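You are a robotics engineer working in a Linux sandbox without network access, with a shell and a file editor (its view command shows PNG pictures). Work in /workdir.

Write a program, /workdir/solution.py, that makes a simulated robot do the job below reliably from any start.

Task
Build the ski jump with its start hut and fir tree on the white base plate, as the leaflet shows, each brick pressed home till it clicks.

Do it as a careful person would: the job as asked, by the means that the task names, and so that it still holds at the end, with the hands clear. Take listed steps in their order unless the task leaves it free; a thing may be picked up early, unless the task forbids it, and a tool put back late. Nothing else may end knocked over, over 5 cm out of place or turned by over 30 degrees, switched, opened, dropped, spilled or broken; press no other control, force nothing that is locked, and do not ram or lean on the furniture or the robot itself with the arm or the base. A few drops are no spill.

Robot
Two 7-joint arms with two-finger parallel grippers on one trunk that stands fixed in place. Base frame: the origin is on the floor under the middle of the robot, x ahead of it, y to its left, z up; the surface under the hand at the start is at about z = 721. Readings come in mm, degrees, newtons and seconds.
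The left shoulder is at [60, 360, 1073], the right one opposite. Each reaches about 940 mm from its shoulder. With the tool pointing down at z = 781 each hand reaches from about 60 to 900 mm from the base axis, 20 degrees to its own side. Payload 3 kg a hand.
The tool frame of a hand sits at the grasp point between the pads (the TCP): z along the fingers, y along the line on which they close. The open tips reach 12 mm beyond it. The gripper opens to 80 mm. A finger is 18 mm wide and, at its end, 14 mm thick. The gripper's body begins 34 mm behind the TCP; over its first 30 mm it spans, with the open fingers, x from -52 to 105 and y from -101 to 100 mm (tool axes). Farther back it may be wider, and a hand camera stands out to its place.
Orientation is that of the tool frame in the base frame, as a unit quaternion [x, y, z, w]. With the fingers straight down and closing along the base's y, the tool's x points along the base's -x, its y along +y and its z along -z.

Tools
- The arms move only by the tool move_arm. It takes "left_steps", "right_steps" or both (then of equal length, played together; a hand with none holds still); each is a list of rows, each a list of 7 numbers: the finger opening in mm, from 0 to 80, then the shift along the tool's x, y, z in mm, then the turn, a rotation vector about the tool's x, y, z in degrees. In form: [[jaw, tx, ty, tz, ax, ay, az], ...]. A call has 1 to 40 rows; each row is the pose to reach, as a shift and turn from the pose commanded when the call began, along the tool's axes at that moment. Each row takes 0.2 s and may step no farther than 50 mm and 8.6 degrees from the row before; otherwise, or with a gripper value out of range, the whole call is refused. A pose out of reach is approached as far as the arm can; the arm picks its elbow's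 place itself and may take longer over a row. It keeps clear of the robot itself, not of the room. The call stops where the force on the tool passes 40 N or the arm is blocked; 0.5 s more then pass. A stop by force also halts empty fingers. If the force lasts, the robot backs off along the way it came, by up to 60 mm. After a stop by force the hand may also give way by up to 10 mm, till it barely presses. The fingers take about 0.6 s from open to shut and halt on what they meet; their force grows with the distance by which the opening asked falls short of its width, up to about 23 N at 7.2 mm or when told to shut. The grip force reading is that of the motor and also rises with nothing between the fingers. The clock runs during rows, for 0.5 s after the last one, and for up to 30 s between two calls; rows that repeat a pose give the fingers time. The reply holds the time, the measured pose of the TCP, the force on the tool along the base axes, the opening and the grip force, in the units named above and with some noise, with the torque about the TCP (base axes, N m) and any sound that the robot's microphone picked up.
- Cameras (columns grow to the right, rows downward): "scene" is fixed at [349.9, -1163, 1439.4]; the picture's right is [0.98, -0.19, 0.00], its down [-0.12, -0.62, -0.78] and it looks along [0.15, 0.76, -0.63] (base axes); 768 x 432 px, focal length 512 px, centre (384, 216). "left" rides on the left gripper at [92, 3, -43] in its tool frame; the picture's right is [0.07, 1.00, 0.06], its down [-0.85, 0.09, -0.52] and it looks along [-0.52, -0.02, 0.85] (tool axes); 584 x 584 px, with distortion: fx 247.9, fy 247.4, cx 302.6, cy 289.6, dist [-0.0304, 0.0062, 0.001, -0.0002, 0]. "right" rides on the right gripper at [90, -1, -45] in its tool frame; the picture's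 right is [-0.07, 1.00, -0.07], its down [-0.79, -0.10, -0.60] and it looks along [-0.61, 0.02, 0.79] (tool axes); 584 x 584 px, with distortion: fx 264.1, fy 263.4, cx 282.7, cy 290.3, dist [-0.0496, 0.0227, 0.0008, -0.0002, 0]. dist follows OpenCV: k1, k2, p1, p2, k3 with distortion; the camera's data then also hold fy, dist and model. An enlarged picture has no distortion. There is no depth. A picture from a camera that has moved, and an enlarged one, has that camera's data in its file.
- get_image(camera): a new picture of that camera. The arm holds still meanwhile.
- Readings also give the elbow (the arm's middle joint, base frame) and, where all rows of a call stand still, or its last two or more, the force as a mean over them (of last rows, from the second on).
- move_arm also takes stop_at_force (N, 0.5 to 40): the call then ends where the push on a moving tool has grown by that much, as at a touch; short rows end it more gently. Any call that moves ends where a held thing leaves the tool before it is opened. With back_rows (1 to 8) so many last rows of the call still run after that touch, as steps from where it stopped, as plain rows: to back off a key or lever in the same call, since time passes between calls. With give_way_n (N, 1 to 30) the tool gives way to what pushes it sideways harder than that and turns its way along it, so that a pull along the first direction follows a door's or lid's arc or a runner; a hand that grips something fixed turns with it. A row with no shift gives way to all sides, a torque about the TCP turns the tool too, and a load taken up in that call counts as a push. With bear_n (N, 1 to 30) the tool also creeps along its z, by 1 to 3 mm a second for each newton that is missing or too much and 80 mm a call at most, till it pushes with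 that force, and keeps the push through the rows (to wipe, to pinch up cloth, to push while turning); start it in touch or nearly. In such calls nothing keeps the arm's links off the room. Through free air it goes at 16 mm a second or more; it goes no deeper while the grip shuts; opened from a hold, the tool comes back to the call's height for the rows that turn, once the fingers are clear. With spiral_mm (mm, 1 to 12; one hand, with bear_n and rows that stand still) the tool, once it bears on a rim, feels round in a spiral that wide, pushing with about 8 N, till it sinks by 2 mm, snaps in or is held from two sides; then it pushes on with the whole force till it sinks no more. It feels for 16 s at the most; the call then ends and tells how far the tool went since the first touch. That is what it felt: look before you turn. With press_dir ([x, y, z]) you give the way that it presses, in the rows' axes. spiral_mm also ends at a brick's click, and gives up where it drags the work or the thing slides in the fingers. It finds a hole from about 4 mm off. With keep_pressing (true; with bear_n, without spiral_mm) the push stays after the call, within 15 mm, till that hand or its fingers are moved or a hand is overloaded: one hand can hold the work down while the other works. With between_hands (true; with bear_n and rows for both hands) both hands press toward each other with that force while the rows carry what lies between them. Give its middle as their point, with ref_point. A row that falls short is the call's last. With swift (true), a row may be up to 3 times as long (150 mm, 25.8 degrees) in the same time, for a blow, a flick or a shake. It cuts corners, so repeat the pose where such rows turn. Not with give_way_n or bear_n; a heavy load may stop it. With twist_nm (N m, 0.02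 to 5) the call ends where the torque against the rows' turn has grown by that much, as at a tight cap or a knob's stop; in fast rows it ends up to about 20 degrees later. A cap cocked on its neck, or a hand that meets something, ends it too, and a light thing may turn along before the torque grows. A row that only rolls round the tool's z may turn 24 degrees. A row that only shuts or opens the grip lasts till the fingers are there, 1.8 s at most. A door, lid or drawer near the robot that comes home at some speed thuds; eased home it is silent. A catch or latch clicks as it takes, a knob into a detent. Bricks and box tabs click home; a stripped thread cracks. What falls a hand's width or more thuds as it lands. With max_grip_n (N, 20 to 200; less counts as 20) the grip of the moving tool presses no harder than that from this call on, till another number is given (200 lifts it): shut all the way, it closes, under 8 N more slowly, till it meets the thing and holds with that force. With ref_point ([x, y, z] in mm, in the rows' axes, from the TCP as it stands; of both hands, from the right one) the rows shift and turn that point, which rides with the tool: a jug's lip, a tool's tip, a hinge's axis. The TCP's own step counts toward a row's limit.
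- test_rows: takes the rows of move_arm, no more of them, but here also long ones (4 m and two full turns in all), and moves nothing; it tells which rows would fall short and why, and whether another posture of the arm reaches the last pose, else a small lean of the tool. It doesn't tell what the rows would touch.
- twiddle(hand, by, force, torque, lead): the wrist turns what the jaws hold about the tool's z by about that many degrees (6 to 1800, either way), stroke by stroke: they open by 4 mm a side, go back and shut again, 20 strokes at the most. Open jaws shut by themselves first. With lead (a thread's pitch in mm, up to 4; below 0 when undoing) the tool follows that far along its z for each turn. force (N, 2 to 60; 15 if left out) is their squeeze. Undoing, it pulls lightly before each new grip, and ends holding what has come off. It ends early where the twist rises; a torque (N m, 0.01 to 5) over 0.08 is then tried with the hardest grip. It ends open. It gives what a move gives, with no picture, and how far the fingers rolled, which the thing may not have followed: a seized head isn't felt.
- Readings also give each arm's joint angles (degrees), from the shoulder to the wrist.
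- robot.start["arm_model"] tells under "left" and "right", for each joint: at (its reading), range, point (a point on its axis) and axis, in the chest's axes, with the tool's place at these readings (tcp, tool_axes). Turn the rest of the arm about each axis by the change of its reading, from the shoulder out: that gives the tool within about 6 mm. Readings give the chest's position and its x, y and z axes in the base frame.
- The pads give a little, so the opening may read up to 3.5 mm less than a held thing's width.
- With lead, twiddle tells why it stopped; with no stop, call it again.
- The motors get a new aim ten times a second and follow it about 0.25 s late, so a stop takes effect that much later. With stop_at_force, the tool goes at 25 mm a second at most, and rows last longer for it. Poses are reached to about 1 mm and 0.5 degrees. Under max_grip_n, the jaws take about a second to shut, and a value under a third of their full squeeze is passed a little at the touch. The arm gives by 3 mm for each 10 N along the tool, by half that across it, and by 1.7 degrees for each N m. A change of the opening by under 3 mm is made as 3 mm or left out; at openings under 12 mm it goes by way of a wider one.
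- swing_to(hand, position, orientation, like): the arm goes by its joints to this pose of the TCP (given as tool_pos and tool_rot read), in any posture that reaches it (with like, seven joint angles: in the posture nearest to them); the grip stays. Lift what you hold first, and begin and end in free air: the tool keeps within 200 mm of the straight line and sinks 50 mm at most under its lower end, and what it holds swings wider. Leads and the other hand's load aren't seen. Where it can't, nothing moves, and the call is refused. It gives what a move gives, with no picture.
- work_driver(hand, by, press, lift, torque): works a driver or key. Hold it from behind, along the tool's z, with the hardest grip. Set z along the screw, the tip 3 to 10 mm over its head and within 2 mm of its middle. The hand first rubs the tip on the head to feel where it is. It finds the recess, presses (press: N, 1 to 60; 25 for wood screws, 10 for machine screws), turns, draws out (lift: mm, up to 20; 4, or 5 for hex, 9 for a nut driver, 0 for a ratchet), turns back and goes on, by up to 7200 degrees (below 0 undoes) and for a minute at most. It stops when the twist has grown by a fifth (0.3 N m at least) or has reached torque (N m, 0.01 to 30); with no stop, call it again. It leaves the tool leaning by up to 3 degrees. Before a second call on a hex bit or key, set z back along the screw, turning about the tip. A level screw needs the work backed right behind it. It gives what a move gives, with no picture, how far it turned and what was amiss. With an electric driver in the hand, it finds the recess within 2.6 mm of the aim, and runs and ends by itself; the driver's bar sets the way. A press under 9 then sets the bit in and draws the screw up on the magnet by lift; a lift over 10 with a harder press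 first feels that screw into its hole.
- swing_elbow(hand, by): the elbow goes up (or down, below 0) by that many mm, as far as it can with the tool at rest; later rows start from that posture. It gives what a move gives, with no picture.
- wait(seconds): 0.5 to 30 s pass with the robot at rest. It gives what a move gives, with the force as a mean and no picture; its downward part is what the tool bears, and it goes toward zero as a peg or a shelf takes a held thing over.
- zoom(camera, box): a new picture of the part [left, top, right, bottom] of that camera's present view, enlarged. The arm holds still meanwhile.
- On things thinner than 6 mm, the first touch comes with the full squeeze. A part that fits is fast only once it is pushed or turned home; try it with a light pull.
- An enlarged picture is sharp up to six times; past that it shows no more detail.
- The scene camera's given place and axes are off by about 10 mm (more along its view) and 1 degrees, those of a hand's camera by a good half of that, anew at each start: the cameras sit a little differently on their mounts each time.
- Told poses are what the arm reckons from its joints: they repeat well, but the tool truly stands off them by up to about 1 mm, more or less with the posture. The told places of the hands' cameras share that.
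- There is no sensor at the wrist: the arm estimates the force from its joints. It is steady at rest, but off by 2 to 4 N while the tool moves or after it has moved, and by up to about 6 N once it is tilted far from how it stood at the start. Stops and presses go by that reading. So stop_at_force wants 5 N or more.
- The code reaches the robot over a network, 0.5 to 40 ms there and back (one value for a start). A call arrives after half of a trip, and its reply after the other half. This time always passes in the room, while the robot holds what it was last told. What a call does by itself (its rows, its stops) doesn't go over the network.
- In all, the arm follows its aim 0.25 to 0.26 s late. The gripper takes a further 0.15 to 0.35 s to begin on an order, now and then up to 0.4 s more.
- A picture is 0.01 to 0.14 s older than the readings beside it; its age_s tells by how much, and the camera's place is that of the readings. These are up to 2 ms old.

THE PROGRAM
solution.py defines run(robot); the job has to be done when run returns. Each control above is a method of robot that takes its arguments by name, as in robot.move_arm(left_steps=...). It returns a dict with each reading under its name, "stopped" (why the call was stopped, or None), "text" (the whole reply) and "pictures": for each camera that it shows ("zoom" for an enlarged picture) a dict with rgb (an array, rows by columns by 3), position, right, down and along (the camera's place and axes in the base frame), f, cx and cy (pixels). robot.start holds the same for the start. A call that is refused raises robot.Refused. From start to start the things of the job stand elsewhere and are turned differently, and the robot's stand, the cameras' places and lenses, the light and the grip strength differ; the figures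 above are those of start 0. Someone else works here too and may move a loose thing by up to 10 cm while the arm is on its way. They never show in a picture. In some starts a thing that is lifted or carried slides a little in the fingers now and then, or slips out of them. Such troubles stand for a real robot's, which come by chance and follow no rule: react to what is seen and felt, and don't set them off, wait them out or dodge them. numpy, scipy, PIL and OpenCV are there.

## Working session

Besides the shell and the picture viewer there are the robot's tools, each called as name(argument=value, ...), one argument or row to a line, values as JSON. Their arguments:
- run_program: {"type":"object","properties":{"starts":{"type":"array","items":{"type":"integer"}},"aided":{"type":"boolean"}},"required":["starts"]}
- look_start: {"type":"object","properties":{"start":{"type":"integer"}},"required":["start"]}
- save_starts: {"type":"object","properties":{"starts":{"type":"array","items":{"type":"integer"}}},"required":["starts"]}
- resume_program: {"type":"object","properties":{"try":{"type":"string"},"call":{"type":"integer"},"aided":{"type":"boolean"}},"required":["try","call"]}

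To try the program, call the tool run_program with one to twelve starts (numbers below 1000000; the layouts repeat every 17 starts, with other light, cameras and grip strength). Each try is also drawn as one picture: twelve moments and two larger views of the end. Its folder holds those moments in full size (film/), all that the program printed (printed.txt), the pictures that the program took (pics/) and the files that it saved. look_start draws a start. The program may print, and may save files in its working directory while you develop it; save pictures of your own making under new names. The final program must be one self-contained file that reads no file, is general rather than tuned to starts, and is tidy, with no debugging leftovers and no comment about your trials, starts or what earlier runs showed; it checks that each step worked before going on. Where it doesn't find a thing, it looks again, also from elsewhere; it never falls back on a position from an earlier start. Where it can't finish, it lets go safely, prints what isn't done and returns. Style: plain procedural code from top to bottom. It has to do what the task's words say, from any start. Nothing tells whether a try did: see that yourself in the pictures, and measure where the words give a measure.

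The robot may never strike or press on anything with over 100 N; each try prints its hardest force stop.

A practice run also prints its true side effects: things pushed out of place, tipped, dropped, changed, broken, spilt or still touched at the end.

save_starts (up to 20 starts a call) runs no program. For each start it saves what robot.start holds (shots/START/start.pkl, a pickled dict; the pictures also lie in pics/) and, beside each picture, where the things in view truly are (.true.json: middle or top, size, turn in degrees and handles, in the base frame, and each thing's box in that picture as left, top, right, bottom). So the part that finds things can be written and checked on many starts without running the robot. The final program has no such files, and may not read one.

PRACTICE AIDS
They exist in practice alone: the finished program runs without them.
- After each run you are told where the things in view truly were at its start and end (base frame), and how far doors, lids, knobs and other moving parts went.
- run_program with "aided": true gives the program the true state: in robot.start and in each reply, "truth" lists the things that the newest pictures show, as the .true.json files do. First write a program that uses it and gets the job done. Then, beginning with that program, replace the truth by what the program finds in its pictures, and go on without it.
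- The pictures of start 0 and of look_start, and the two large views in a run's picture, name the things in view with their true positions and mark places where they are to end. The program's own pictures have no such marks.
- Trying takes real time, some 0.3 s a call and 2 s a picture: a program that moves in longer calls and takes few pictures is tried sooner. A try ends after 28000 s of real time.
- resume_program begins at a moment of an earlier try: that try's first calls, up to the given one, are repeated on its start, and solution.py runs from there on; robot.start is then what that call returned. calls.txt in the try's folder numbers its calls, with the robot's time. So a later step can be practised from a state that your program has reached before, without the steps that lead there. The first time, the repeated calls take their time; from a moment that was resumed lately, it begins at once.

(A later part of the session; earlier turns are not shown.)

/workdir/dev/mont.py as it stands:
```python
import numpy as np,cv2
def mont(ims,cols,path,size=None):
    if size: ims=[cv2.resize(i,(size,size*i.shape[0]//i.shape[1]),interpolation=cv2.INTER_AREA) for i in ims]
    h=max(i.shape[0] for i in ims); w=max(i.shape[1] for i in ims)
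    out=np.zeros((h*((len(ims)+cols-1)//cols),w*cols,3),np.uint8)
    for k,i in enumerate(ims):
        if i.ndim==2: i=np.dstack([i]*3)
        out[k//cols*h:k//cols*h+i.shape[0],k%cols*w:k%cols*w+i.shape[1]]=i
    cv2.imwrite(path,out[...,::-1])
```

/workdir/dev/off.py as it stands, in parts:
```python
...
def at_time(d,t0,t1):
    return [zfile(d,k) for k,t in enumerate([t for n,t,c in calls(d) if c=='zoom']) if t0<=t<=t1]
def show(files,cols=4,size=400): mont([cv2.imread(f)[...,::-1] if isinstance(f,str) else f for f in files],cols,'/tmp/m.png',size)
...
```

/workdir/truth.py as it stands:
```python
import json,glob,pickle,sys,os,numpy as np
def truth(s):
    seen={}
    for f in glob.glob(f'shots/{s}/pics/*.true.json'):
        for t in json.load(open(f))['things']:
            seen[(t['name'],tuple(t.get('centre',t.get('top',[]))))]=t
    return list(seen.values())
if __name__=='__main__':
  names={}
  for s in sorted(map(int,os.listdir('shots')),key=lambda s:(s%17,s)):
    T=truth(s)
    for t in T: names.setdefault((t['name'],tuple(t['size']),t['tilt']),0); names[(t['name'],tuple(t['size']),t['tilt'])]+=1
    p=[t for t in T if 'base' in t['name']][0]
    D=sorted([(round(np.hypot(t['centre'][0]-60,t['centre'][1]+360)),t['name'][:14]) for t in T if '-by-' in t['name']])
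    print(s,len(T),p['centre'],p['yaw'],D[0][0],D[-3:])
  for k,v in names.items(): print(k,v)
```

```bash
cd /workdir && dev/ck 025; dev/lg 025_start21 | awk '/^STEP.*tile/{f=1} f' | grep -v '^ at' | head -120
```

```text
025_start12 0:0.2(-0.1 .8) 1:-0.0(-0.1 .74) 2:0.3(-0.3 .78) 3:0.3(-0.3 .85) 4:0.0(-0.2 .89) 5:-0.0(-0.4 .83) 6:0.1(-0.5 .96) 7:-0.5(0.0 .75) 8:-0.1(-0.2 .84) 9:-0.0(-0.1 .91) 10:0.2(-0.2 .82) 11:
025_start15 0:0.6(-0.0 .88) 1:0.3(-0.2 .84) 2:0.0(-0.3 .84) 3:-0.0(-0.2 .89) 4:0.6(0.5 .86) 5:-0.2(-0.2 .83) 6:0.9(-0.4 .98) 7:0.3(-0.2 .84) 8:0.1(0.3 .87) 9:0.3(0.0 .86) 10:pop0.9,0.0,pop0.2,model(-0.9 .92) 11:pop0.6,0.2(-0.5 .86) 12:0.2(-0.2 .86) 13:4.4,-0.1(-0.2 .8) 14:unload(0.0 .89) 15:0.0(0.1 .81) 16:0.8(-0.3 .82) 17:0.1(0.3 .79) 18:0.0(-0.2 .82)
025_start16 0:-0.3(-0.1 .86) 1:-0.1(-0.3 .79) 2:0.1(-0.2 .8) 3:-0.0(0.1 .92) 4:0.1(-0.1 .87) 5:-0.1(-0.1 .81) 6:0.2(0.2 .98) 7:0.1(0.1 .86) 8:0.5(-0.1 .91) 9:0.2(0.2 .92) 10:-0.1(0.0 .88) 11:-0.4(-0.1 .87) 12:0.0(-0.1 .86) 13:-0.2(-0.3 .78) 14:unload(-0.2 .84) 15:-0.3(-0.1 .82) 16:0.2(-0.1 .89) 17:-0.7(0.2 .79) 18:-0.0(-0.1 .84)
025_start17 0:-0.9(-0.4 .75) 1:-0.3(0.4 .7) 2:-0.0(-0.3 .81) 3:-0.2(-0.8 .8) 4:-0.2(0.2 .81) 5:-0.3(-0.6 .74) 6:0.2(-0.8 .95) 7:-0.4(-1.2 .76) 8:0.4(-0.4 .85) 9:0.0(-0.2 .85) 10:-0.0(-0.0 .77) 11:0.6(-0.0 .82) 12:0.3(-0.8 .78) 13:0.9(-0.8 .84) 14:0.3(-0.2 .82) 15:0.7(0.5 .76) 16:0.5(-0.6 .73) 17:0.6(0.4 .71) 18:0.1(0.1 .74)
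025_start20 0:-0.5(-0.6 .77) 1:0.3(0.6 .66) 2:-0.3(-0.3 .8) 3:-0.0(-0.5 .81) 4:-0.1(-0.4 .84) 5:-0.1(-0.7 .75) 6:1.4(-0.9 .97) 7:-0.2(-0.5 .74) 8:0.2(0.6 .78) 9:-0.1(-0.6 .85) 10:-0.1(-0.6 .84) 11:0.2(-0.2 .85) 12:-0.1(-0.8 .78) 13:0.2(-0.0 .77) 14:0.0(-0.1 .85) 15:0.7(0.2 .78) 16:1.2(-0.6 .74) 17:0.3(0.2 .76) 18:-0.4(-0.3 .75)
025_start21 0:-0.7(-1.2 .69) 1:-0.4(-1.5 .63) 2:1.2(-1.3 .68) 3:-0.3(-1.1 .6) 4:-0.6(0.3 .74) 5:-0.3(-2.2 .69) 6:1.3(-1.3 .92) 7:-0.5
STEP ('blue', 'tile', 9.5, 2, 0, 90) 389.8
 take tile [456.54 -208.17 721.09 0 0 93.17] twist 27 cost -0.18 jaw 29 up [0 0 -1]
 seen [0.01 0.8 0.03 0 0 0.16] 0.71 25 4
 down [0.3 -0.14 0.48 -0.08 0.08 -0.07] [-2.3 -0.2 1.9]
 shut 14.9 30.6 [-2.2 -0.1 1.9]
 put down [504.31 -234.98 721.09 0 0 -60 ] up 1.0 [0 0 -1]
 STOP 412.2 stopped in row 14 (right hand): the force on the tool changed by as much as was asked; the commanded pose now lies on the row's line, as far along as the tool got [504.6 -234.7 734.6] [-1.5 -0.4 2.6]
 unload [-1.8 -0.2 2.7]
 take tile [504.31 -234.98 721.09 0 0 -60 ] twist -31 cost 2.59 jaw 46 up [0 0 -1]
 seen [0.77 0.06 0.01 0 0 0.07] 0.78 34 13
 down [-0.52 0.07 0.4 0.14 -0.08 0.27] [-1.2 0.1 1.5]
 shut 31.0 31.3 [-1.3 0.2 1.3]
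 model [-1.39 0.64 -0.24 -0.03 -0.09 0.14] 0.72 0.56 736
 free [0.21 1.92 -1.16 1.1 -0.23 -0.82] 0.84
 in hand [0.13 -0.04 0.02 0.11 0.1 -0.06] 0.77 1
 slack -1.6 side 0 twist 89 [-2.5, 39.0, 0.1, 110.9, -0.1, 29.9, -134.2]
 LOST 432.8 ('tile', array([676.5, -385.3, 752.4])) True 0.0
 STOP 432.8 stopped in row 5 (right hand): the held thing left the tool; the commanded pose is now the measured one [676.5 -385.3 752.4] [-0.3 -0.3 1.1]
 steer [1.8 -1.53 11.08 0.05 0.09 0.12] [-0.3 -0.3 1.1]
 refound [1.27 -0.84 0 0 0 -0.45] 0.6
search [678.93 -379.75 721.09]
 fallen [675 -384 733] [0.22 -0.27 0.94] 0.72 24
 take tile [673.81 -382.68 730.11 -8.15 24.48 -136.87] twist 88 cost 0.71 jaw 45 up [-0.21 -0.01 -0.98]
 seen [0.09 -0.1 -0.03 0.05 -0.12 -0.23] 0.77 23 2
 down [0.08 0.1 -0.61 0.14 0.01 -0.19] [-2 0.5 2.5]
 shut 30.7 31.4 [-1.8 0.2 2.7]
 put down [598.12 -467 721.09 -0 -0 -150 ] up 1.0 [0.14 0 -0.99]
 unload [-1.7 0 1.1]
 take tile [598.12 -467 721.09 -0 -0 -150 ] twist 87 cost 2.43 jaw 46 up [0 0 -1]
 seen [-3.04 0.3 0.02 0 0 -0.18] 0.8 36 15
 down [-0.07 0.3 0.01 0.11 0.2 0.23] [-1.7 -0.5 1.5]
 shut 31.0 31.2 [-1.6 -0.4 1.3]
 model [-1.15 0.58 0.13 0 -0.12 0.29] 0.7 0.55 737
 free [0.2 2.02 -1.46 1.34 -0.63 -0.82] 0.83
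 in hand [0.14 -0.17 -0.14 0.18 0 0.01] 0.78 1
 slack -1.0 side 0 twist 89 [-7.2, 39.1, 4.7, 110.7, -6.0, 30.6, -130.0]
 steer [-0.19 -0.22 5.47 -0.07 -0.17 0.19] [-1 0 0.8]
 dab [-0.19 -0.22 3.07 0.04 -0.21 0.09] [-3.2 -0.2 6.2] aim [0.1 0.11]
 press -1.0 [0.11 -0.02 2.27 0.03 0.04 0.09] [-2.6 0 7.3]
 press -2.8 [0.11 -0.02 2.27 -0.02 -0.06 0.09] [-1.7 -0.1 9.8]
 press -4.5 [0.11 -0.02 2.27 -0.02 -0.06 0.09] [-3.8 -0.2 14.2]
 unload [-1.1 0.4 1.1]
 model [-1.74 -0.88 0.07 -0.01 -0.11 -0.03] 0.68 0.49 854
 seated [0.1 1.32 0.75 2.27 0.27 -0.21] 0.75
 press 3.2 [0.34 0.16 3.27 0.3 0.12 0.11] [0.2 -0.2 0.3]
 press 1.4 [0.44 0.16 3.17 0.3 0.12 0.22] [-1.1 -0.1 4 ]
 press -0.4 [0.44 0.06 2.57 0.26 0.01 0.11] [0.6 -0.3 4.6]
 heard click
 press -2.2 [0.44 0.16 1.27 0.26 0.01 0.11] [-0.4 -0.3 7 ]
 model [-0.26 0.04 -0.21 -0.01 -0.13 -0.1 ] 0.68 0.49 926
 seated [0.11 1.42 -1.32 2.21 0.12 -0.22] 0.92
STEP ('blue', '2x3 slope', 3.5, 2, 6, 0) 506.1
 take 2x3 slope [680.57 -670.14 721.09 0 0 -22.26] twist -41 cost 1.65 jaw 46 up [0 0 -1]
 seen [1.19 -0.08 -0.46 0 0 0.17] 0.7 52 -10
 down [0.26 -0.25 0.74 -0.22 0.04 -0.07] [-1 0.1 1.6]
 shut 31.0 30.9 [-1.1 0.3 1.6]
 model [1.21 -0.58 0.38 -0.04 0.19 -0.08] 0.68 0.52 844
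 in hand [0.9 -0.16 -0.63 -0.14 0.18 -0.06] 0.86 1
 slack 33.8 side -180 twist -98 [38.3, 30.4, -31.0, 125.6, 30.6, 31.3, 32.1]
 steer [0.43 0.05 6.04 0.17 0.08 -0.28] [-1.1 -0.2 0.5]
 dab [-0.07 0.05 2.74 0.17 0.08 -0.17] [-2.5 -0.6 5.7] aim [-0.22 -0.03]
 press -1.0 [0.03 0.05 2.64 0.17 0.08 -0.17] [-2.9 -0.5 8.4]
 press -2.8 [0.03 0.05 2.54 0.23 -0.07 -0.17] [-2.2 -0.8 11.9]
 press -4.6 [0.03 0.05 2.04 0.19 -0.18 -0.28] [-3.6 -0.7 16.2]
 heard click
 press -6.4 [0.03 -0.05 -0.46 0.08 -0.13 -0.28] [-2.8 -0.5 13.3]
 unload [-1.8 0.2 2.4]
 model [-0.79 -1.81 -0.66 -0.08 0.2 -1.1 ] 0.27 0.22 1059
 model [-1.29 -1.76 -0.92 -0.49 0.2 -1.16] 0.27 0.22 1339
 model [-1.44 0.06 -0.31 0.06 0.39 -1.58] 0.23 0.19 1370
 model [-1.24 -1.39 -0.64 -0.01 0.34 -1.43] 0.26 0.21 1336
 model [-1.1 -0.15 -0.31 -0.07 0.39 -1.61] 0.24 0.2 1370
 refound [-3.13 -3.9 0 0 0 1.15] 0.54
search [612.02 -319.13 721.09]
 fallen [602 -312 775] [0.01 0 1 ] 0.7 51
 take 2x3 slope [601.66 -311.75 765.66 -0.38 0.31 -47.13] twist 83 cost 1.4 jaw 46 up [-0 0.01 -1 ]
 seen [-0.27 0.32 -0.19 0.05 -0.16 0.11] 0.59 33 -32
 down [0.26 0.11 -0.42 0.13 0.21 0.15] [-1.9 0.5 1 ]
 shut 31.0 31.6 [-2.2 0.5 0.9]
 model [-1.85 0.2 -0.34 0.21 -0.42 -0.46] 0.18 0.17 1234
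 refound [110.79 66.27 0 0 0 47.18] 0.17
 refound [155.25 -15.84 0 0 0 77.04] 0.2
 refound [-11.06 132.21 0 0 0 -56.12] 0.18
 put down [496.89 -233.9 721.09 0 0 -60 ] up 1.0 [0 0 -1]
 STOP 604.6 stopped in row 3 (right hand): the force on the tool changed by as much as was asked; the commanded pose now lies on the row's line, as far along as the tool got [496.8 -234.1 788.3] [-1.6 0.3 0.3]
 put down [496.89 -233.9 721.09 0 0 -60 ] up 1.0 [0 0 -1]
 STOP 607.9 stopped in row 4 (right hand): the force on the tool changed by as much as was asked; the commanded pose now lies on the row's line, as far along as the tool got [497.1 -234.4 785.8] [-2 -0.1 -0.1]
 put down [496.89 -233.9 721.09 0 0 -60 ] up 1.0 [0 0 -1]
 STOP 611.9 stopped in row 4 (right hand): the force on the tool changed by as much as was asked; the commanded pose now lies on the row's line, as far along as the tool got [497.5 -234.1 784.5] [-1.9 -1.1 0.4]
 put down [496.89 -233.9 721.09 0 0 -60 ] up 1.0 [0 0 -1]
 STOP 615.9 stopped in row 4 (right hand): the force on the tool changed by as much as was asked; the commanded pose now lies on the row's line, as far along as the tool got [497.3 -233.8 784.7] [-2.4 -1.2 -0.1]
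 put down [496.89 -233.9 721.09 0 0 -60 ] up 1.0 [0 0 -1]
 STOP 619.9 stopped in row 3 (right hand): the force on the tool changed by as much as was asked; the commanded pose now lies on the row's line, as far along as the tool got [497.1 -233.6 784.4] [-2.2 -0.3 1.1]
 put down [496.89 -233.9 721.09 0 0 -60 ] up 1.0 [0 0 -1]
 STOP 623.9 stopped in row 4 (right hand): the force on the tool changed by as much as was asked; the commanded pose now lies on the row's line, as far along as the tool got [497.3 -233.7 784.3] [-1.9 -0.2 0.5]
 put down [496.89 -233.9 721.09 0 0 -60 ] up 1.0 [0 0 -1]
 STOP 628.0 stopped in row 4 (right hand): the force on the tool changed by as much as was asked; the commanded pose now lies on the row's line, as far along as the tool got [496.9 -234 784.3] [-2.3 0.4 0.9]
 put down [496.89 -233.9 721.09 0 0 -60 ] up 1.0 [0 0 -1]
 STOP 632.0 stopped in row 4 (right hand): the force on the tool changed by as much as was asked; the commanded pose now lies on the row's line, as far along as the tool got [496.8 -233.8 784.3] [-2 -0.9 1.7]
 put down [496.89 -233.9 721.09 0 0 -60 ] up 1.0 [0 0 -1]
 STOP 636.1 stopped in row 4 (right hand): the force on the tool changed by as much as was asked; the commanded pose now lies on the row's line, as far along as the tool got [497.8 -233.9 784.2] [-1.4 -0.4 1 ]
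 put down [496.89 -233.9 721.09 0 0 -60 ] up 1.0 [0 0 -1]
 STOP 640.1 stopped in row 4 (right hand): the force on the tool changed by as much as was asked; the commanded pose now lies on the row's line, as far along as the tool got [497.4 -234 784.2] [-1.7 -0.9 2.4]
 put down [496.89 -233.9 721.09 0 0 -60 ] up 1.0 [0 0 -1]
 STOP 644.2 stopped in row 4 (right hand): the force on the tool changed by as much as was asked; the commanded pose now lies on the row's line, as far along as the tool got [497.5 -233.8 784.2] [-2.1 -1.7 1.7]
 put down [496.89 -233.9 721.09 0 0 -60 ] up 1.0 [0 0 -1]
 STOP 648.2 stopped in row 4 (right hand): the force on the tool changed by as much as was asked; the commanded pose now lies on the row's line, as far along as the tool got [497.3 -234 784.2] [-2.2 -0.6 1.1]
 put down [496.89 -233.9 721.09 0 0 -60 ] up 1.0 [0 0 -1]
 STOP 652.3 stopped in row 4 (right hand): the force on the tool changed by as much as was asked; the commanded pose now lies on the row's line, as far along as the tool got [497.3 -234 784.2] [-1.5 -0.7 1.5]
 put down [496.89 -233.9 721.09 0 0 -60 ] up 1.0 [0 0 -1]
 STOP 656.4 stopped in row 4 (right hand): the force on the tool changed by as much as was asked; the commanded pose now lies on the row's line, as far along as the tool got [496.9 -233.8 784 ] [-2.2 -1.3 1.9]
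 put down [496.89 -233.9 721.09 0 0 -60 ] up 1.0 [0 0 -1]
 STOP 660.5 stopped in row 4 (right hand): the force on the tool changed by as much as was asked; the commanded pose now lies on the row's line, as far along as the tool got [497.1 -233.5 784 ] [-2.5 -0.9 0.6]
 put down [496.89 -233.9 721.09 0 0 -60 ] up 1.0 [0 0 -1]
 STOP 664.5 stopped in row 4 (right hand): the force on the tool changed by as much as was asked; the commanded pose now lies on the row's line, as far along as the tool got [497.4 -233.6 783.9] [-2.6 -1.3 0.6]
 put down [496.89 -233.9 721.09 0 0 -60 ] up 1.0 [0 0 -1]
 STOP 668.5 stopped in row 4 (right hand): the force on the tool changed by as much as was asked; the commanded pose now lies on the row's line, as far along as the tool got [497.4 -233.7 783.8] [-1.1 -0.7 0.7]
 put down [496.89 -233.9 721.09 0 0 -60 ] up 1.0 [0 0 -1]
 STOP 672.6 stopped in row 4 (right hand): the force on the tool changed by as much as was asked; the commanded pose now lies on the row's line, as far along as the tool got [497.1 -233.6 783.9] [-1.8 -0.3 2.1]
 put down [496.89 -233.9 721.09 0 0 -60 ] up 1.0 [0 0 -1]
```

```bash
cd /workdir && ls runs/025_start21 runs/025_start21/film; cat dev/off.py
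```

```text
runs/025_start21:
calls.txt
film
film.png
job00.pkl
job01.pkl
job02.pkl
job03.pkl
job04.pkl
job05.pkl
job06.pkl
job06_454.pkl
job07.pkl
job07_568.pkl
pics
printed.txt
solution.py

runs/025_start21/film:
00_0s.png
01_27s.png
02_64s.png
03_92s.png
04_122s.png
05_166s.png
06_223s.png
07_280s.png
08_350s.png
09_445s.png
10_583s.png
11_699s.png
import glob,json,time,pickle,sys
for f in sorted(glob.glob('/workdir/src/p[0-9].py')): exec(compile(open(f).read(),f,'exec'))
exec(open('/workdir/dev/mont.py').read())
sys.path.insert(0,'/workdir')
from truth import truth
np.set_printoptions(suppress=True,precision=2,linewidth=170)
def load(f):
    p=json.load(open(f[:-4]+'.json')); p['rgb']=np.ascontiguousarray(cv2.imread(f)[...,::-1]); return make_view(p)
def zooms(d): return [load(f) for f in sorted(glob.glob(f'/workdir/runs/{d}/pics/*_zoom.png'))]
def draw(view,parts,zoom=1,col=(0,255,255),im=None):
    if im is None: im=cv2.resize(view['rgb'],None,fx=zoom,fy=zoom,interpolation=cv2.INTER_CUBIC)
    if parts:
      uv=pixels(view,seen_edges(parts,view['cam'][:3,3],view['screens'])[:,:3])
      for u in (uv+.5)*zoom-.5:
        if abs(u).max()<5000: cv2.circle(im,tuple(int(a) for a in np.round(u*8)),6,col,-1,cv2.LINE_AA,3)
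    return im
import re
def calls(d): return [(int(a),float(b),c) for a,b,c in re.findall(r'(\d+) ([\d.]+) s (\w+)',open(f'/workdir/runs/{d}/calls.txt').read())]
def jobof(d,k): return pickle.load(open(f'/workdir/runs/{d}/job{k:02d}.pkl','rb'))
def zfile(d,n): return sorted(glob.glob(f'/workdir/runs/{d}/pics/*_zoom.png'),key=lambda f:int(f.split('/')[-1].split('_')[0]))[n]
def zview(d,n,job,jaw=40,mg=2):
    v=load(zfile(d,n)); v['tool']=v['told']@inv(job['mount']); v['cam']=v['told']@job['fix']; v['screens']=[(hand_shape(jaw,mg),v['tool'])]; return v
def step_zoom(d):
    clocks=[float(l.split()[-1]) for l in open(f'/workdir/runs/{d}/printed.txt') if l.startswith('STEP')]
    C=calls(d); out=[]
    for c in clocks:
        k=max(i for i,a in enumerate(C) if a[1]<=c+.051 and a[2]=='move_arm')
        out.append(sum(a[2]=='zoom' for a in C[:k+2])-1)
    return out
def at_time(d,t0,t1):
    return [zfile(d,k) for k,t in enumerate([t for n,t,c in calls(d) if c=='zoom']) if t0<=t<=t1]
def show(files,cols=4,size=400): mont([cv2.imread(f)[...,::-1] if isinstance(f,str) else f for f in files],cols,'/tmp/m.png',size)
def case(f):
    job=pickle.load(open(f,'rb'))
    job['views']=[dict(v,tones=make_view(v)['tones']) for v in job.get('views') or [job['view']]]
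    return job
def patch(v,p,r=45,zoom=4):
    im=draw(v,parts_of([p]),zoom); u=((pixels(v,middle_of(p))+.5)*zoom).astype(int)
    R=int(r*zoom*v['f']/norm(middle_of(p)-v['cam'][:3,3]))
    im=np.pad(im,((R,R),(R,R),(0,0))); u=np.clip(u,0,584*zoom)
    return cv2.resize(im[u[1]:u[1]+2*R,u[0]:u[0]+2*R],(400,400),interpolation=cv2.INTER_AREA)
```

```bash
cd /workdir && cat > /tmp/a.py <<'E'
exec(open('/workdir/dev/off.py').read())
d='025_start21'
fs=at_time(d,506,590); print(fs)
show(fs[:12],4,400)
E
python /tmp/a.py; dev/lg 025_start21 | grep -E '^(cal|leaflet| model| seated|STEP)' | head -70
```

```text
['/workdir/runs/025_start21/pics/368_zoom.png', '/workdir/runs/025_start21/pics/372_zoom.png', '/workdir/runs/025_start21/pics/379_zoom.png', '/workdir/runs/025_start21/pics/380_zoom.png', '/workdir/runs/025_start21/pics/390_zoom.png', '/workdir/runs/025_start21/pics/392_zoom.png', '/workdir/runs/025_start21/pics/394_zoom.png', '/workdir/runs/025_start21/pics/396_zoom.png', '/workdir/runs/025_start21/pics/398_zoom.png', '/workdir/runs/025_start21/pics/402_zoom.png', '/workdir/runs/025_start21/pics/404_zoom.png', '/workdir/runs/025_start21/pics/406_zoom.png', '/workdir/runs/025_start21/pics/408_zoom.png', '/workdir/runs/025_start21/pics/410_zoom.png', '/workdir/runs/025_start21/pics/413_zoom.png', '/workdir/runs/025_start21/pics/419_zoom.png']
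leaflet [840.33 -256.14 716.76 0 0 -57.21] 0.8173600603149604
cal [676.13 -316.96 712.68 -0.92 0.07 134.09]
cal [666.44 -309.6 711.57 0 -0.64 134.11]
cal None
cal [663.7 -320.02 711.81 0.51 0.54 133.94]
cal [666.78 -316.93 721.45 -0.77 -0.19 133.43]
cal [667.08 -317.14 720.81 -0.39 0.03 133.34]
cal [666.83 -317.1 720.99 -0.36 0.23 133.29]
calibrated [-5.2 3.18 -9.71 0.68 -0.61 0.46 667 -316.96 721.09 -46.7 ] [0.23 1.45 0.96 1.22 0.28 0.77] [0.19 0.23 0.13 0.05 0.04 0.04]
leaflet [835.89 -273.88 721.09 0 0 -58.02] 0.7569093281929061
STEP ('grey', '2x4 brick', 2, 2, 0, 0) 149.6
 model [0.96 0.56 -0.68 -0.17 -0.03 -0.12] 0.64 0.55 487
 model [-1.95 -1.38 -0.02 -0.06 0.27 -0.1 ] 0.58 0.52 809
 seated [1.27 0.16 -1.18 0.02 -0.38 0.21] 0.69
STEP ('grey', '2x2 brick', 5, 2, 0, 0) 224.3
 model [0.53 -0.08 0.01 -0.14 0.13 0.03] 0.68 0.58 911
 model [-0.8 -0.25 0.26 -0.07 0.2 -0.22] 0.64 0.55 1132
 seated [1.48 0.38 -1.51 0.22 0.35 0.2 ] 0.63
STEP ('red', '2x4 brick', 2, 2, 3, 0) 255.6
 model [-0.29 0.71 -0.28 -0.13 -0.13 -0.15] 0.54 0.45 1091
 model [0.37 -0.4 0.57 -0 -0.17 -0.36] 0.51 0.41 1015
 seated [0.28 0.35 2.13 -1.05 0.46 0.44] 0.62
 model [0.13 -0.34 -0.07 -0.05 -0.01 0.11] 0.49 0.39 1041
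 seated [0.11 1.57 -1.3 1.03 0 0.08] 0.68
STEP ('blue', '2x3 slope', 7.5, 2, 0, 0) 289.7
 model [0.65 -0.16 -0.41 -0.04 0.15 0.08] 0.65 0.59 924
 model [-0.92 -2.51 -0 -0.05 0.14 -0.14] 0.63 0.57 1067
 seated [-1.4 0.24 -1.48 0.52 4.01 0.34] 0.61
 model [-0.42 -0.25 0.1 -0.08 0.13 0.02] 0.64 0.57 1274
 seated [-1.04 0.2 -1.15 0.62 3.14 0.41] 0.6
STEP ('grey', '2x2 brick', 1, 2, 6, 0) 327.3
 model [-0.1 -0.12 -0.32 0.07 0.27 -0.01] 0.67 0.52 805
 model [-0.36 -0.52 -0.23 0.01 0.21 -0.25] 0.62 0.48 1106
 seated [-0.42 0.37 0.26 0.6 0.5 0.19] 0.74
STEP ('blue', '2x3 slope', 5.5, 2, 3, 0) 352.9
 model [0.47 0.06 0.4 -0.09 0.17 0.04] 0.66 0.53 898
 model [-1.45 -1.85 0.09 -0.09 0.17 -0.15] 0.65 0.5 1043
 seated [-1.19 0.22 -1.39 0.76 3.37 -0.25] 0.66
 model [0.1 -0.26 -0.04 -0.05 0.17 -0.06] 0.64 0.49 1175
 seated [-1.45 0.41 -2.16 0.47 5.09 0.42] 0.69
STEP ('blue', 'tile', 9.5, 2, 0, 90) 389.8
 model [-1.39 0.64 -0.24 -0.03 -0.09 0.14] 0.72 0.56 736
 model [-1.15 0.58 0.13 0 -0.12 0.29] 0.7 0.55 737
 model [-1.74 -0.88 0.07 -0.01 -0.11 -0.03] 0.68 0.49 854
 seated [0.1 1.32 0.75 2.27 0.27 -0.21] 0.75
 model [-0.26 0.04 -0.21 -0.01 -0.13 -0.1 ] 0.68 0.49 926
 seated [0.11 1.42 -1.32 2.21 0.12 -0.22] 0.92
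STEP ('blue', '2x3 slope', 3.5, 2, 6, 0) 506.1
 model [1.21 -0.58 0.38 -0.04 0.19 -0.08] 0.68 0.52 844
 model [-0.79 -1.81 -0.66 -0.08 0.2 -1.1 ] 0.27 0.22 1059
 model [-1.29 -1.76 -0.92 -0.49 0.2 -1.16] 0.27 0.22 1339
 model [-1.44 0.06 -0.31 0.06 0.39 -1.58] 0.23 0.19 1370
 model [-1.24 -1.39 -0.64 -0.01 0.34 -1.43] 0.26 0.21 1336
 model [-1.1 -0.15 -0.31 -0.07 0.39 -1.61] 0.24 0.2 1370
 model [-1.85 0.2 -0.34 0.21 -0.42 -0.46] 0.18 0.17 1234
```

View /tmp/m.png

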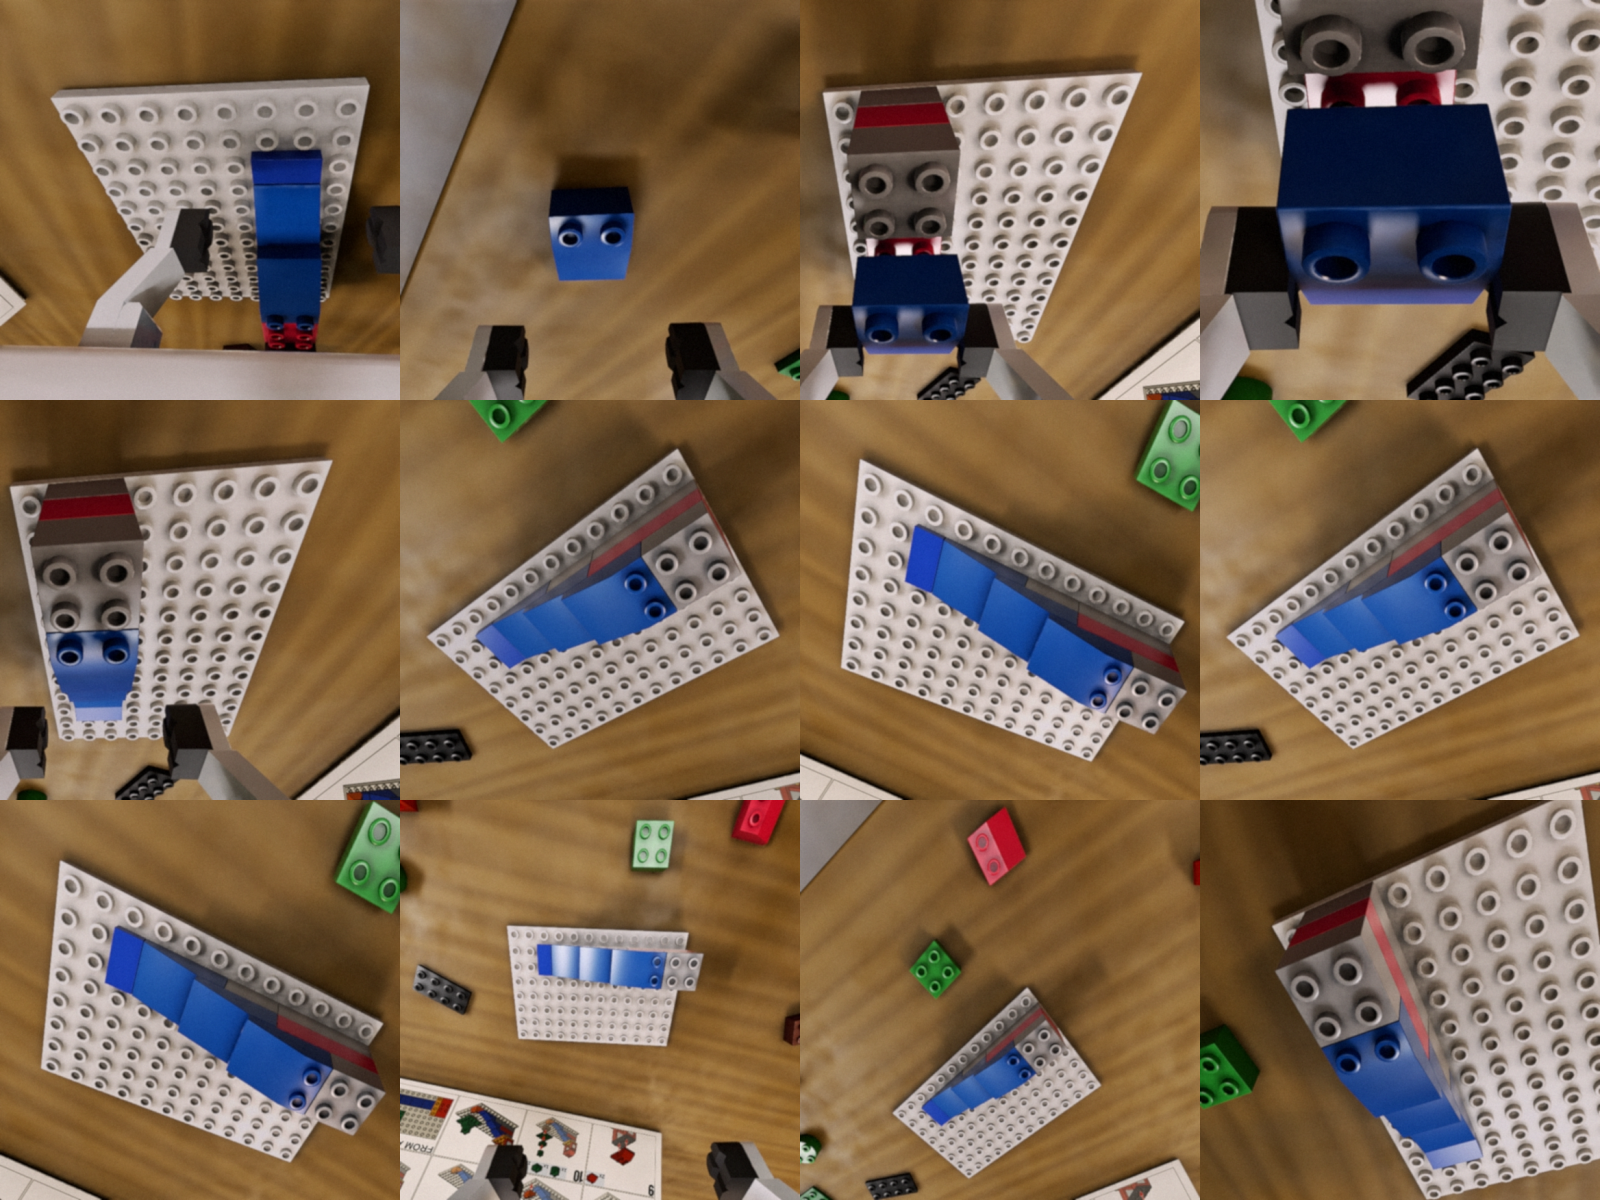

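```bash
cd /workdir && awk '$1>=378 && $1<=392' runs/025_start21/calls.txt | cut -c1-420; dev/lg 025_start12 | awk '/^STEP.*window.*0.5/{f=1} f' | grep -v '^ at' | head -60
```

```text
378 590.3 s move_arm
379 590.3 s zoom
380 594.0 s move_arm
381 594.1 s zoom
382 599.8 s move_arm
383 599.9 s zoom
384 600.6 s test_rows
385 602.9 s move_arm
386 603.0 s zoom
387 604.6 s move_arm
388 604.7 s test_rows
389 606.1 s move_arm
390 606.1 s zoom
391 607.9 s move_arm
392 608.0 s test_rows
STEP ('red', 'window', 1, 0.5, 10, 0) 555.1
 take window [737.33 -425.01 715.41 0 0 84.65] twist -45 cost 1.43 jaw 46 up [0 0 -1]
 seen [-0.69 -1.42 -0.3 0 0 -1.12] 0.81 68 35
 down [-1.45 -1.12 -0.4 0.34 -0.13 -0.05] [-1.1 0.2 -0.7]
 shut 31.7 39.0 [-1.1 0.2 -0.7]
 LOST 569.8 ('window', array([739 , -427.4, 796.9])) False 24.2
 refound [-33.53 -7.64 0 0 0 -9.84] 0.72
search [735.52 -427.78 715.41]
 fallen [739 -427 727] [0 0 0] 0 0
 hint [636 -354 741] [0.27 -0.92 -0.29] 0.75 52
 hint [651 -395 742] [0.85 -0.53 0.01] 0.55 17
 fallen [636 -354 742] [0.27 -0.93 -0.27] 0.78 55
 take window [631 -335.98 746.82 103.97 19.05 7.92] twist 62 cost 2.5 jaw 41 up [-0.45 0.08 -0.89]
 seen [0.19 -0.08 -0.01 0.06 0.03 0.03] 0.8 65 51
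 down [1.51 -0.41 -0.3 0.12 0.34 -0.08] [0.6 -0.9 0.8]
 shut 30.4 38.5 [0.5 -1 0.9]
 put down [648.15 -167.19 715.41 0 0 60 ] up 0.95 [0.87 0 -0.48]
 unload [2.5 2.8 3.8]
 refound [-0.04 0.58 0 0 0 0.13] 0.77
search [635.79 -187.28 715.41]
 fallen [663 -177 723] [0.87 -0.5 -0 ] 0.83 57
 take window [646.64 -166.95 723.07 81.05 46.84 46.57] twist 88 cost 2.31 jaw 45 up [-0 0 -1]
 seen [0.14 0.07 -0.02 0.05 0.07 -0 ] 0.77 61 54
 down [1.61 0.12 1.26 -0.24 0.14 0.3 ] [0.1 0.7 -0.1]
 shut 30.4 39.1 [0.3 0.8 0.7]
 put down [645.91 -150.23 715.41 0 0 60 ] up 0.89 [0.89 0 -0.45]
 unload [1.8 1.9 3.8]
 refound [-0.23 -0.17 0 0 0 0.03] 0.77
search [615.5 -167.3 715.41]
 fallen [665 -162 723] [0.87 -0.49 -0.01] 0.84 57
 take window [648.74 -152.03 722.97 81.23 47.25 46.88] twist 102 cost 3.63 jaw 51 up [0 -0 -1]
 seen [-0 0.09 -0.09 -0.18 0.01 -0.05] 0.79 65 50
 down [2.33 1.43 1.17 -0.01 -0.03 0.1 ] [1.1 1 -0.6]
 shut 30.8 38.5 [1 1.1 -0.7]
 put down [630.45 -135.15 715.41 0 0 60 ] up 0.89 [0.89 0 -0.45]
 STOP 741.1 stopped in row 12 (right hand): the force on the tool changed by as much as was asked; the commanded pose now lies on the row's line, as far along as the tool got [627.7 -133.9 750.1] [3.1 2.3 2 ]
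 unload [3 2.3 1.9]
 refound [0.24 0.1 0 0 0 0.01] 0.77
search [615.76 -147.34 715.41]
 fallen [644 -145 723] [0.87 -0.49 -0 ] 0.84 58
 take window [627.15 -135.22 722.96 80.85 47.31 46.86] twist 85 cost 3.11 jaw 37 up [-0 0 -1]
 seen [0.15 0.09 0.04 0.08 0.03 0.05] 0.76 60 51
 down [2.16 0.59 0.57 0.22 0.3 0.15] [0.4 0.9 -0.4]
 shut 30.4 39.2 [0.6 1 0.4]
 put down [646.97 -150.92 715.41 0 0 60 ] up 0.89 [0.89 0 -0.45]
 unload [3.6 3.1 1.7]
 refound [-0.15 -0.14 0 0 0 -0.01] 0.76
search [635.56 -167.38 715.41]
 fallen [663 -161 723] [0.86 -0.51 -0 ] 0.83 56
 take window [646.02 -150.99 722.82 81.23 46.54 46.43] twist 101 cost 3.61 jaw 51 up [0 -0 -1]
 seen [-0.17 0.25 -0.06 -0.04 0.05 -0.07] 0.81 67 49
 down [2.29 0.64 0.17 0.05 -0.03 0.33] [-0.1 0.3 -0.4]
 shut 30.8 39.2 [0.1 0.9 -0.2]
 LOST 825.0 ('window', array([636.6, -141.2, 800.8])) True 0.0
 STOP 825.0 stopped in row 7 (right hand): the held thing left the tool; the commanded pose is now the measured one [636.6 -141.2 800.8] [2 2.5 0.3]
 no put down {'T': array([[0.39, -0.5 , 0.77, 625.56],
 [-0.23, -0.87, -0.45, -132.38],
 [0.89, 0 , -0.45, 746.55],
 [0 , 0 , 0 , 1 ]]), 'at': array([[0.5 , -0.87, 0 , 631.4 ],
 [0.87, 0.5 , 0 , -135.75],
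```

```bash
cd /workdir && cat > /tmp/a.py <<'E'
exec(open('/workdir/dev/off.py').read())
d='025_start12'
fs=at_time(d,554,660); print(len(fs))
show(fs[:16],4,400)
E
python /tmp/a.py; dev/lg 025_start12 | awk '/^STEP.*window.*0.5/{f=1} f' | head -12;  dev/lg 025_start12 | awk '/^STEP.*window.*0.5/{f=1} f' | grep -E 'put down|fallen|LOST|STOP' | cut -c1-100 | sed -n '12,70p'
```

```text
15
STEP ('red', 'window', 1, 0.5, 10, 0) 555.1
 take window [737.33 -425.01 715.41 0 0 84.65] twist -45 cost 1.43 jaw 46 up [0 0 -1]
 at [738 -426 783] off [0.4 -1.1 -0.2 -0.3 -0.1 -0 ] tw -45 [4 47 -11 94 12 40 -7]
 seen [-0.69 -1.42 -0.3 0 0 -1.12] 0.81 68 35
 down [-1.45 -1.12 -0.4 0.34 -0.13 -0.05] [-1.1 0.2 -0.7]
 shut 31.7 39.0 [-1.1 0.2 -0.7]
 LOST 569.8 ('window', array([739 , -427.4, 796.9])) False 24.2
 at [555 -334 843] off [0.7 -0.6 -0.3 -0.2 -0.1 -0.4] tw 19 [-0 15 3 138 -2 26 -62]
 at [652 -280 982] off [0.7 -0.6 0.3 -0 -0 -0 ] tw -3 [8 18 2 107 -8 63 -36]
 refound [-33.53 -7.64 0 0 0 -9.84] 0.72
 at [686 -423 1036] off [0 -0.2 0.5 -0.3 -0.1 -0.1] tw -45 [2 16 -8 103 2 61 -1]
search [735.52 -427.78 715.41]
 fallen [663 -161 723] [0.86 -0.51 -0 ] 0.83 56
 LOST 825.0 ('window', array([636.6, -141.2, 800.8])) True 0.0
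 STOP 825.0 stopped in row 7 (right hand): the held thing left the tool; the commanded pose is now t
 no put down {'T': array([[0.39, -0.5 , 0.77, 625.56],
 fallen [683 -136 722] [0.81 -0.59 0.04] 0.5 16
 fallen [688 -140 723] [0.81 -0.58 -0 ] 0.82 55
 put down [621.03 -129.49 715.41 0 0 60 ] up 0.47 [0.89 0 -0.45]
 fallen [641 -138 723] [0.89 -0.45 -0 ] 0.86 60
 put down [642.95 -148.6 715.41 0 0 60 ] up 0.88 [0.88 0 -0.47]
 STOP 964.4 stopped in row 13 (right hand): the force on the tool changed by as much as was asked; t
 fallen [656 -156 723] [0.86 -0.51 -0.01] 0.84 57
 LOST 1004.2 ('window', array([625.9, -133.4, 798.8])) True 0.0
 STOP 1004.2 stopped in row 10 (right hand): the held thing left the tool; the commanded pose is now
 no put down {'T': array([[0.39, -0.5 , 0.77, 625.46],
 fallen [626 -133 727] [0 0 0] 0 0
 fallen [712 -140 727] [0 0 0] 0 0
 fallen [652 -411 727] [0 0 0] 0 0
 fallen [616 -374 727] [0 0 0] 0 0
 fallen [604 -367 727] [0 0 0] 0 0
 fallen [605 -367 727] [0 0 0] 0 0
 fallen [706 -130 723] [-0.79 0.62 -0.01] 0.42 2
 fallen [635 -409 727] [0 0 0] 0 0
 fallen [618 -376 727] [0 0 0] 0 0
 fallen [920 -346 761] [-0.65 0.76 -0 ] 0.61 29
 LOST 1937.9 ('4x4 plate', array([810.5, -337.7, 778.1])) False 56.5
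 no put down {'T': array([[-0.5 , -0.87, -0 , 685.85],
```

View /tmp/m.png

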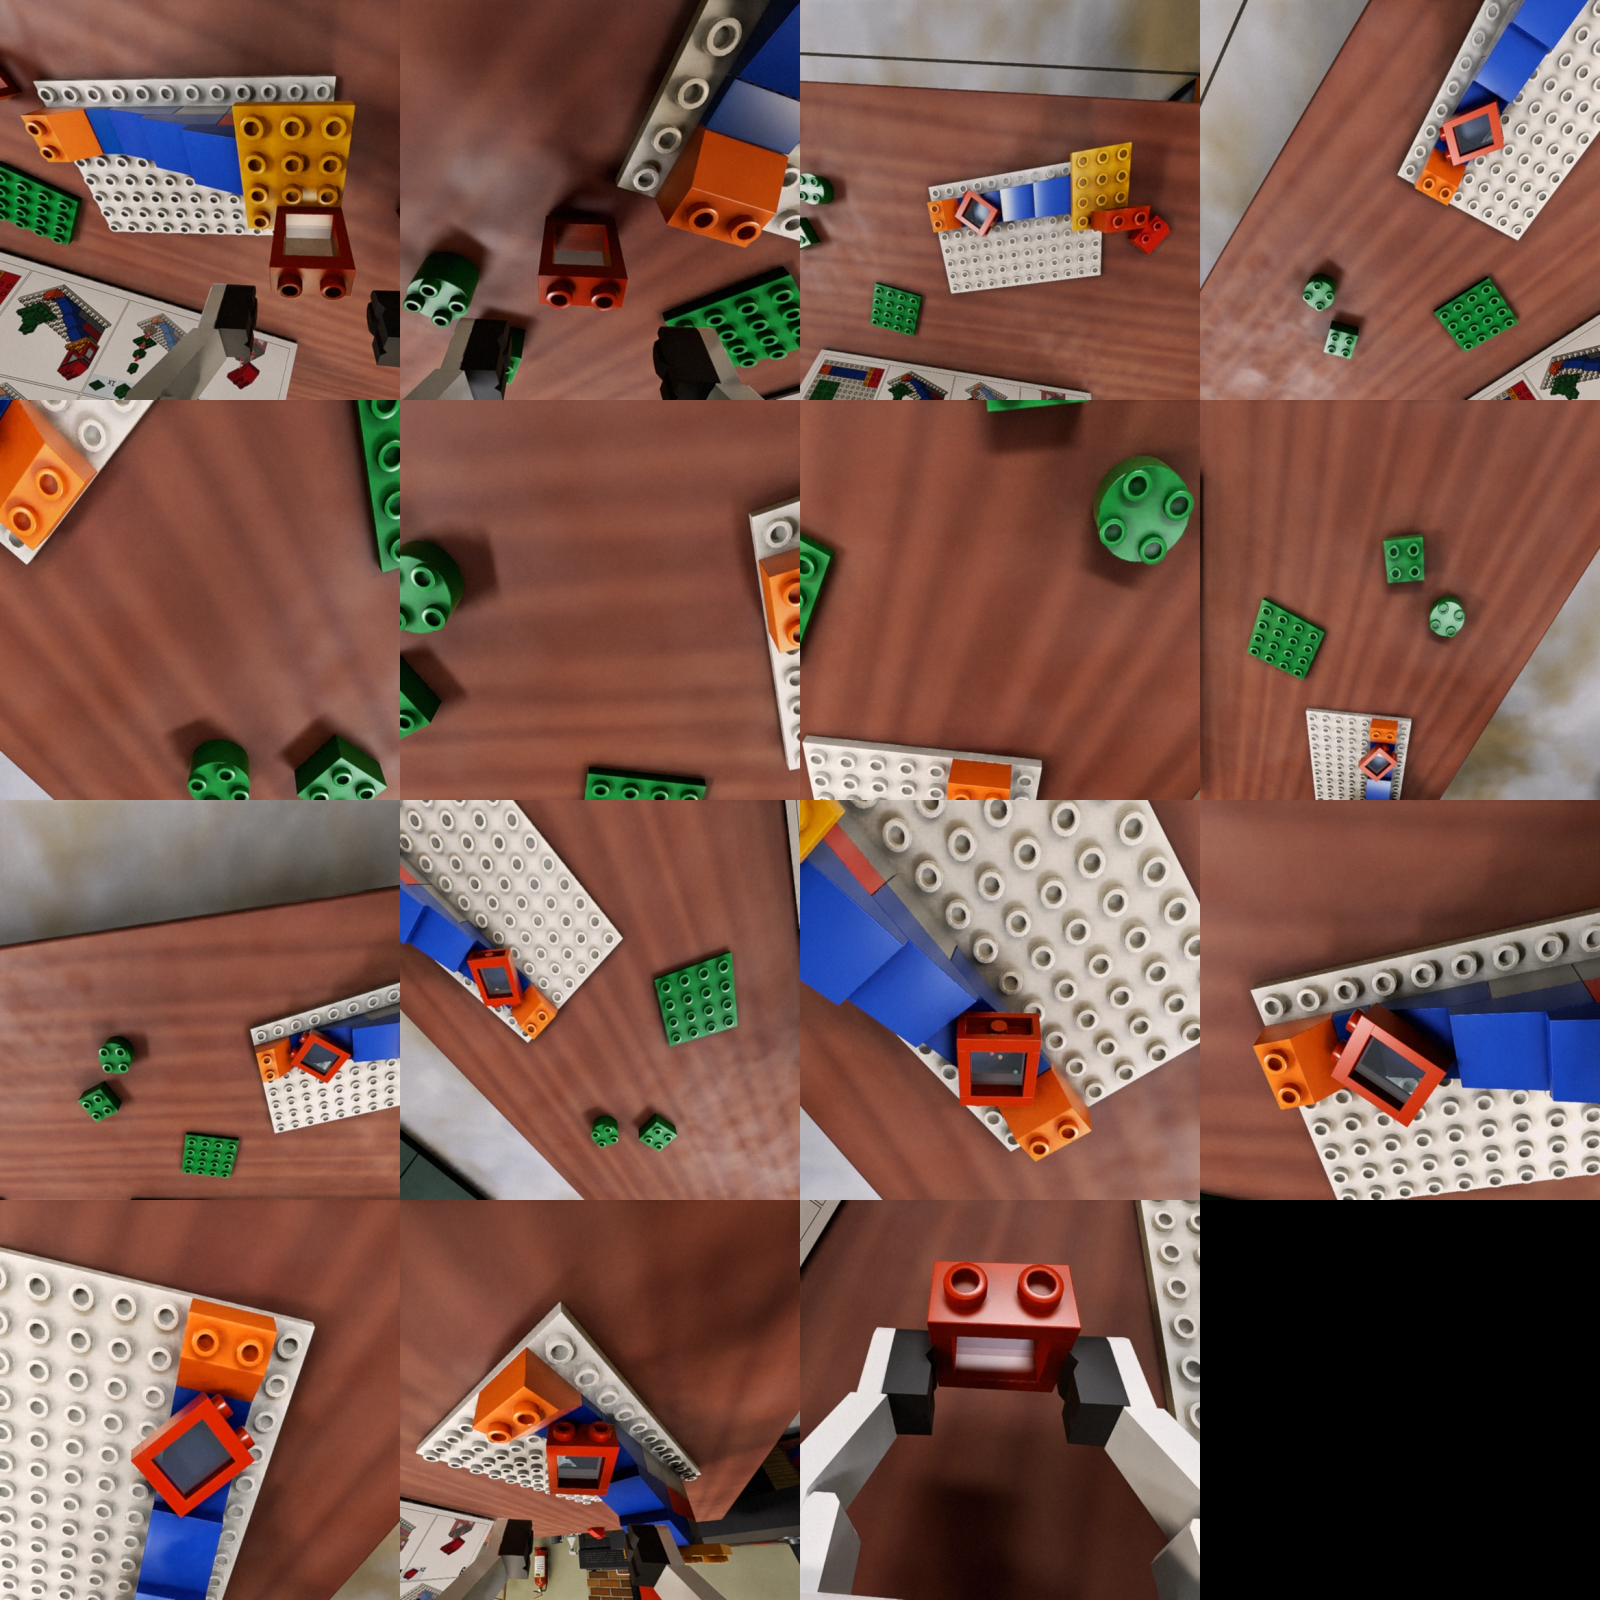

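```bash
cd /workdir && python - <<'E'
import re,glob,numpy as np
for d in sorted(glob.glob('runs/0[12]*')):
    t=open(d+'/printed.txt').read()
    out=[]
    for m in re.finditer(r'in hand \[([^\]]*)\] ([\d.]+) (\d)',t):
        v=np.array([float(x) for x in m.group(1).split()])
        if abs(v[:3]).max()>2.6 or abs(v[3:]).max()>4: out.append(str(v.round(1).tolist()))
    L=re.findall(r"LOST ([\d.]+) \('([^']*)'.*\) (\w+) ([\d.]+)",t)
    if out or L: print(d[5:],out[:5],L[:6])
E
awk '$2>=555 && $2<=575' runs/025_start12/calls.txt; cat dev/tail.py; ls dev
```

```text
016_start0 ['[0.5, 0.1, -3.9, 0.0, -0.5, -0.0]', '[-0.2, 0.1, -4.6, -0.1, -0.8, -0.1]'] []
017_start0 ['[0.5, 0.0, -3.7, -0.2, -0.0, 0.0]'] []
017_start1 ['[1.2, -0.0, -3.9, 0.2, -1.0, 0.1]'] []
018_start1 ['[0.3, -0.2, -4.4, -0.1, -0.4, -0.2]'] []
019_start0 ['[0.5, -0.1, -3.4, -0.2, 0.4, 0.0]', '[0.5, -0.3, 1.6, 4.6, 0.4, 0.9]'] []
019_start2 ['[1.5, 0.2, -2.8, 0.0, -1.3, 0.1]'] []
021_start0 [] [('261.8', 'tile', 'True', '0.0')]
021_start2 ['[0.1, -5.6, -1.2, 12.3, 0.9, 1.2]'] [('644.1', 'tile', 'True', '0.0')]
022_start11 ['[0.4, -0.1, -3.9, -0.0, 0.5, 0.4]'] []
022_start13 ['[0.3, 0.0, -3.7, -0.1, -1.4, 0.0]'] []
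022_start14 ['[0.1, -0.2, -2.8, 0.0, 0.2, 0.0]'] []
025_start12 ['[0.4, 0.1, -2.8, 0.5, -3.4, -0.2]', '[0.4, 0.0, -2.8, 0.2, -1.5, -0.0]'] [('99.2', '2x4 brick', 'True', '0.0'), ('569.8', 'window', 'False', '24.2'), ('825.0', 'window', 'True', '0.0'), ('1004.2', 'window', 'True', '0.0'), ('1937.9', '4x4 plate', 'False', '56.5')]
025_start17 ['[0.2, 0.4, -2.6, 0.7, -0.9, -0.6]'] [('195.0', '2x3 slope', 'True', '6.9'), ('374.6', '3x4 plate', 'True', '37.0')]
025_start20 [] [('270.4', 'tile', 'True', '0.0')]
025_start21 [] [('432.8', 'tile', 'True', '0.0')]
411 555.1 s move_arm
412 555.2 s zoom
413 555.6 s test_rows
414 556.4 s move_arm
415 559.7 s move_arm
416 559.7 s zoom
417 563.0 s move_arm
418 564.5 s move_arm
419 565.6 s move_arm
420 566.4 s move_arm
421 569.8 s move_arm
422 570.5 s move_arm
423 572.6 s move_arm
424 572.7 s zoom


np.set_printoptions(suppress=True, precision=2, linewidth=200)
_run = run
def run(robot):
    import traceback
    try:
        _run(robot)
    except Exception:
        print(traceback.format_exc())
    print(' ' * 2500)
def dump(job, **more):
    import pickle
    name = f'job{len(job["model"]) - 1:02d}' + (f'_{job["reply"]["clock"]:.0f}' if more else '')
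    slim = lambda view: {k: v for k, v in view.items() if k != "tones"}
    if "view" in more: more["views"] = [more.pop("view")]
    if more: more["views"] = [slim(v) for v in more["views"]]
    pickle.dump({k: v for k, v in job.items() if k not in ('robot', 'lens', 'reply')} | more, open(name + '.pkl', 'wb'))
E0.pkl
base0.py
cal.pkl
ck
e1.py
e2.py
e3.py
e4.py
e5.py
e6.py
e7.py
ed.py
ev
g1.py
g2.py
g3.py
g4.py
h1.py
h2.py
h3.py
lg
mk.sh
mont.py
off.py
stress.py
t1.py
t2.py
t3.py
t4.py
t5.py
t6.py
t7.py
t8.py
tail.py
vis0.py
x_head.py
```

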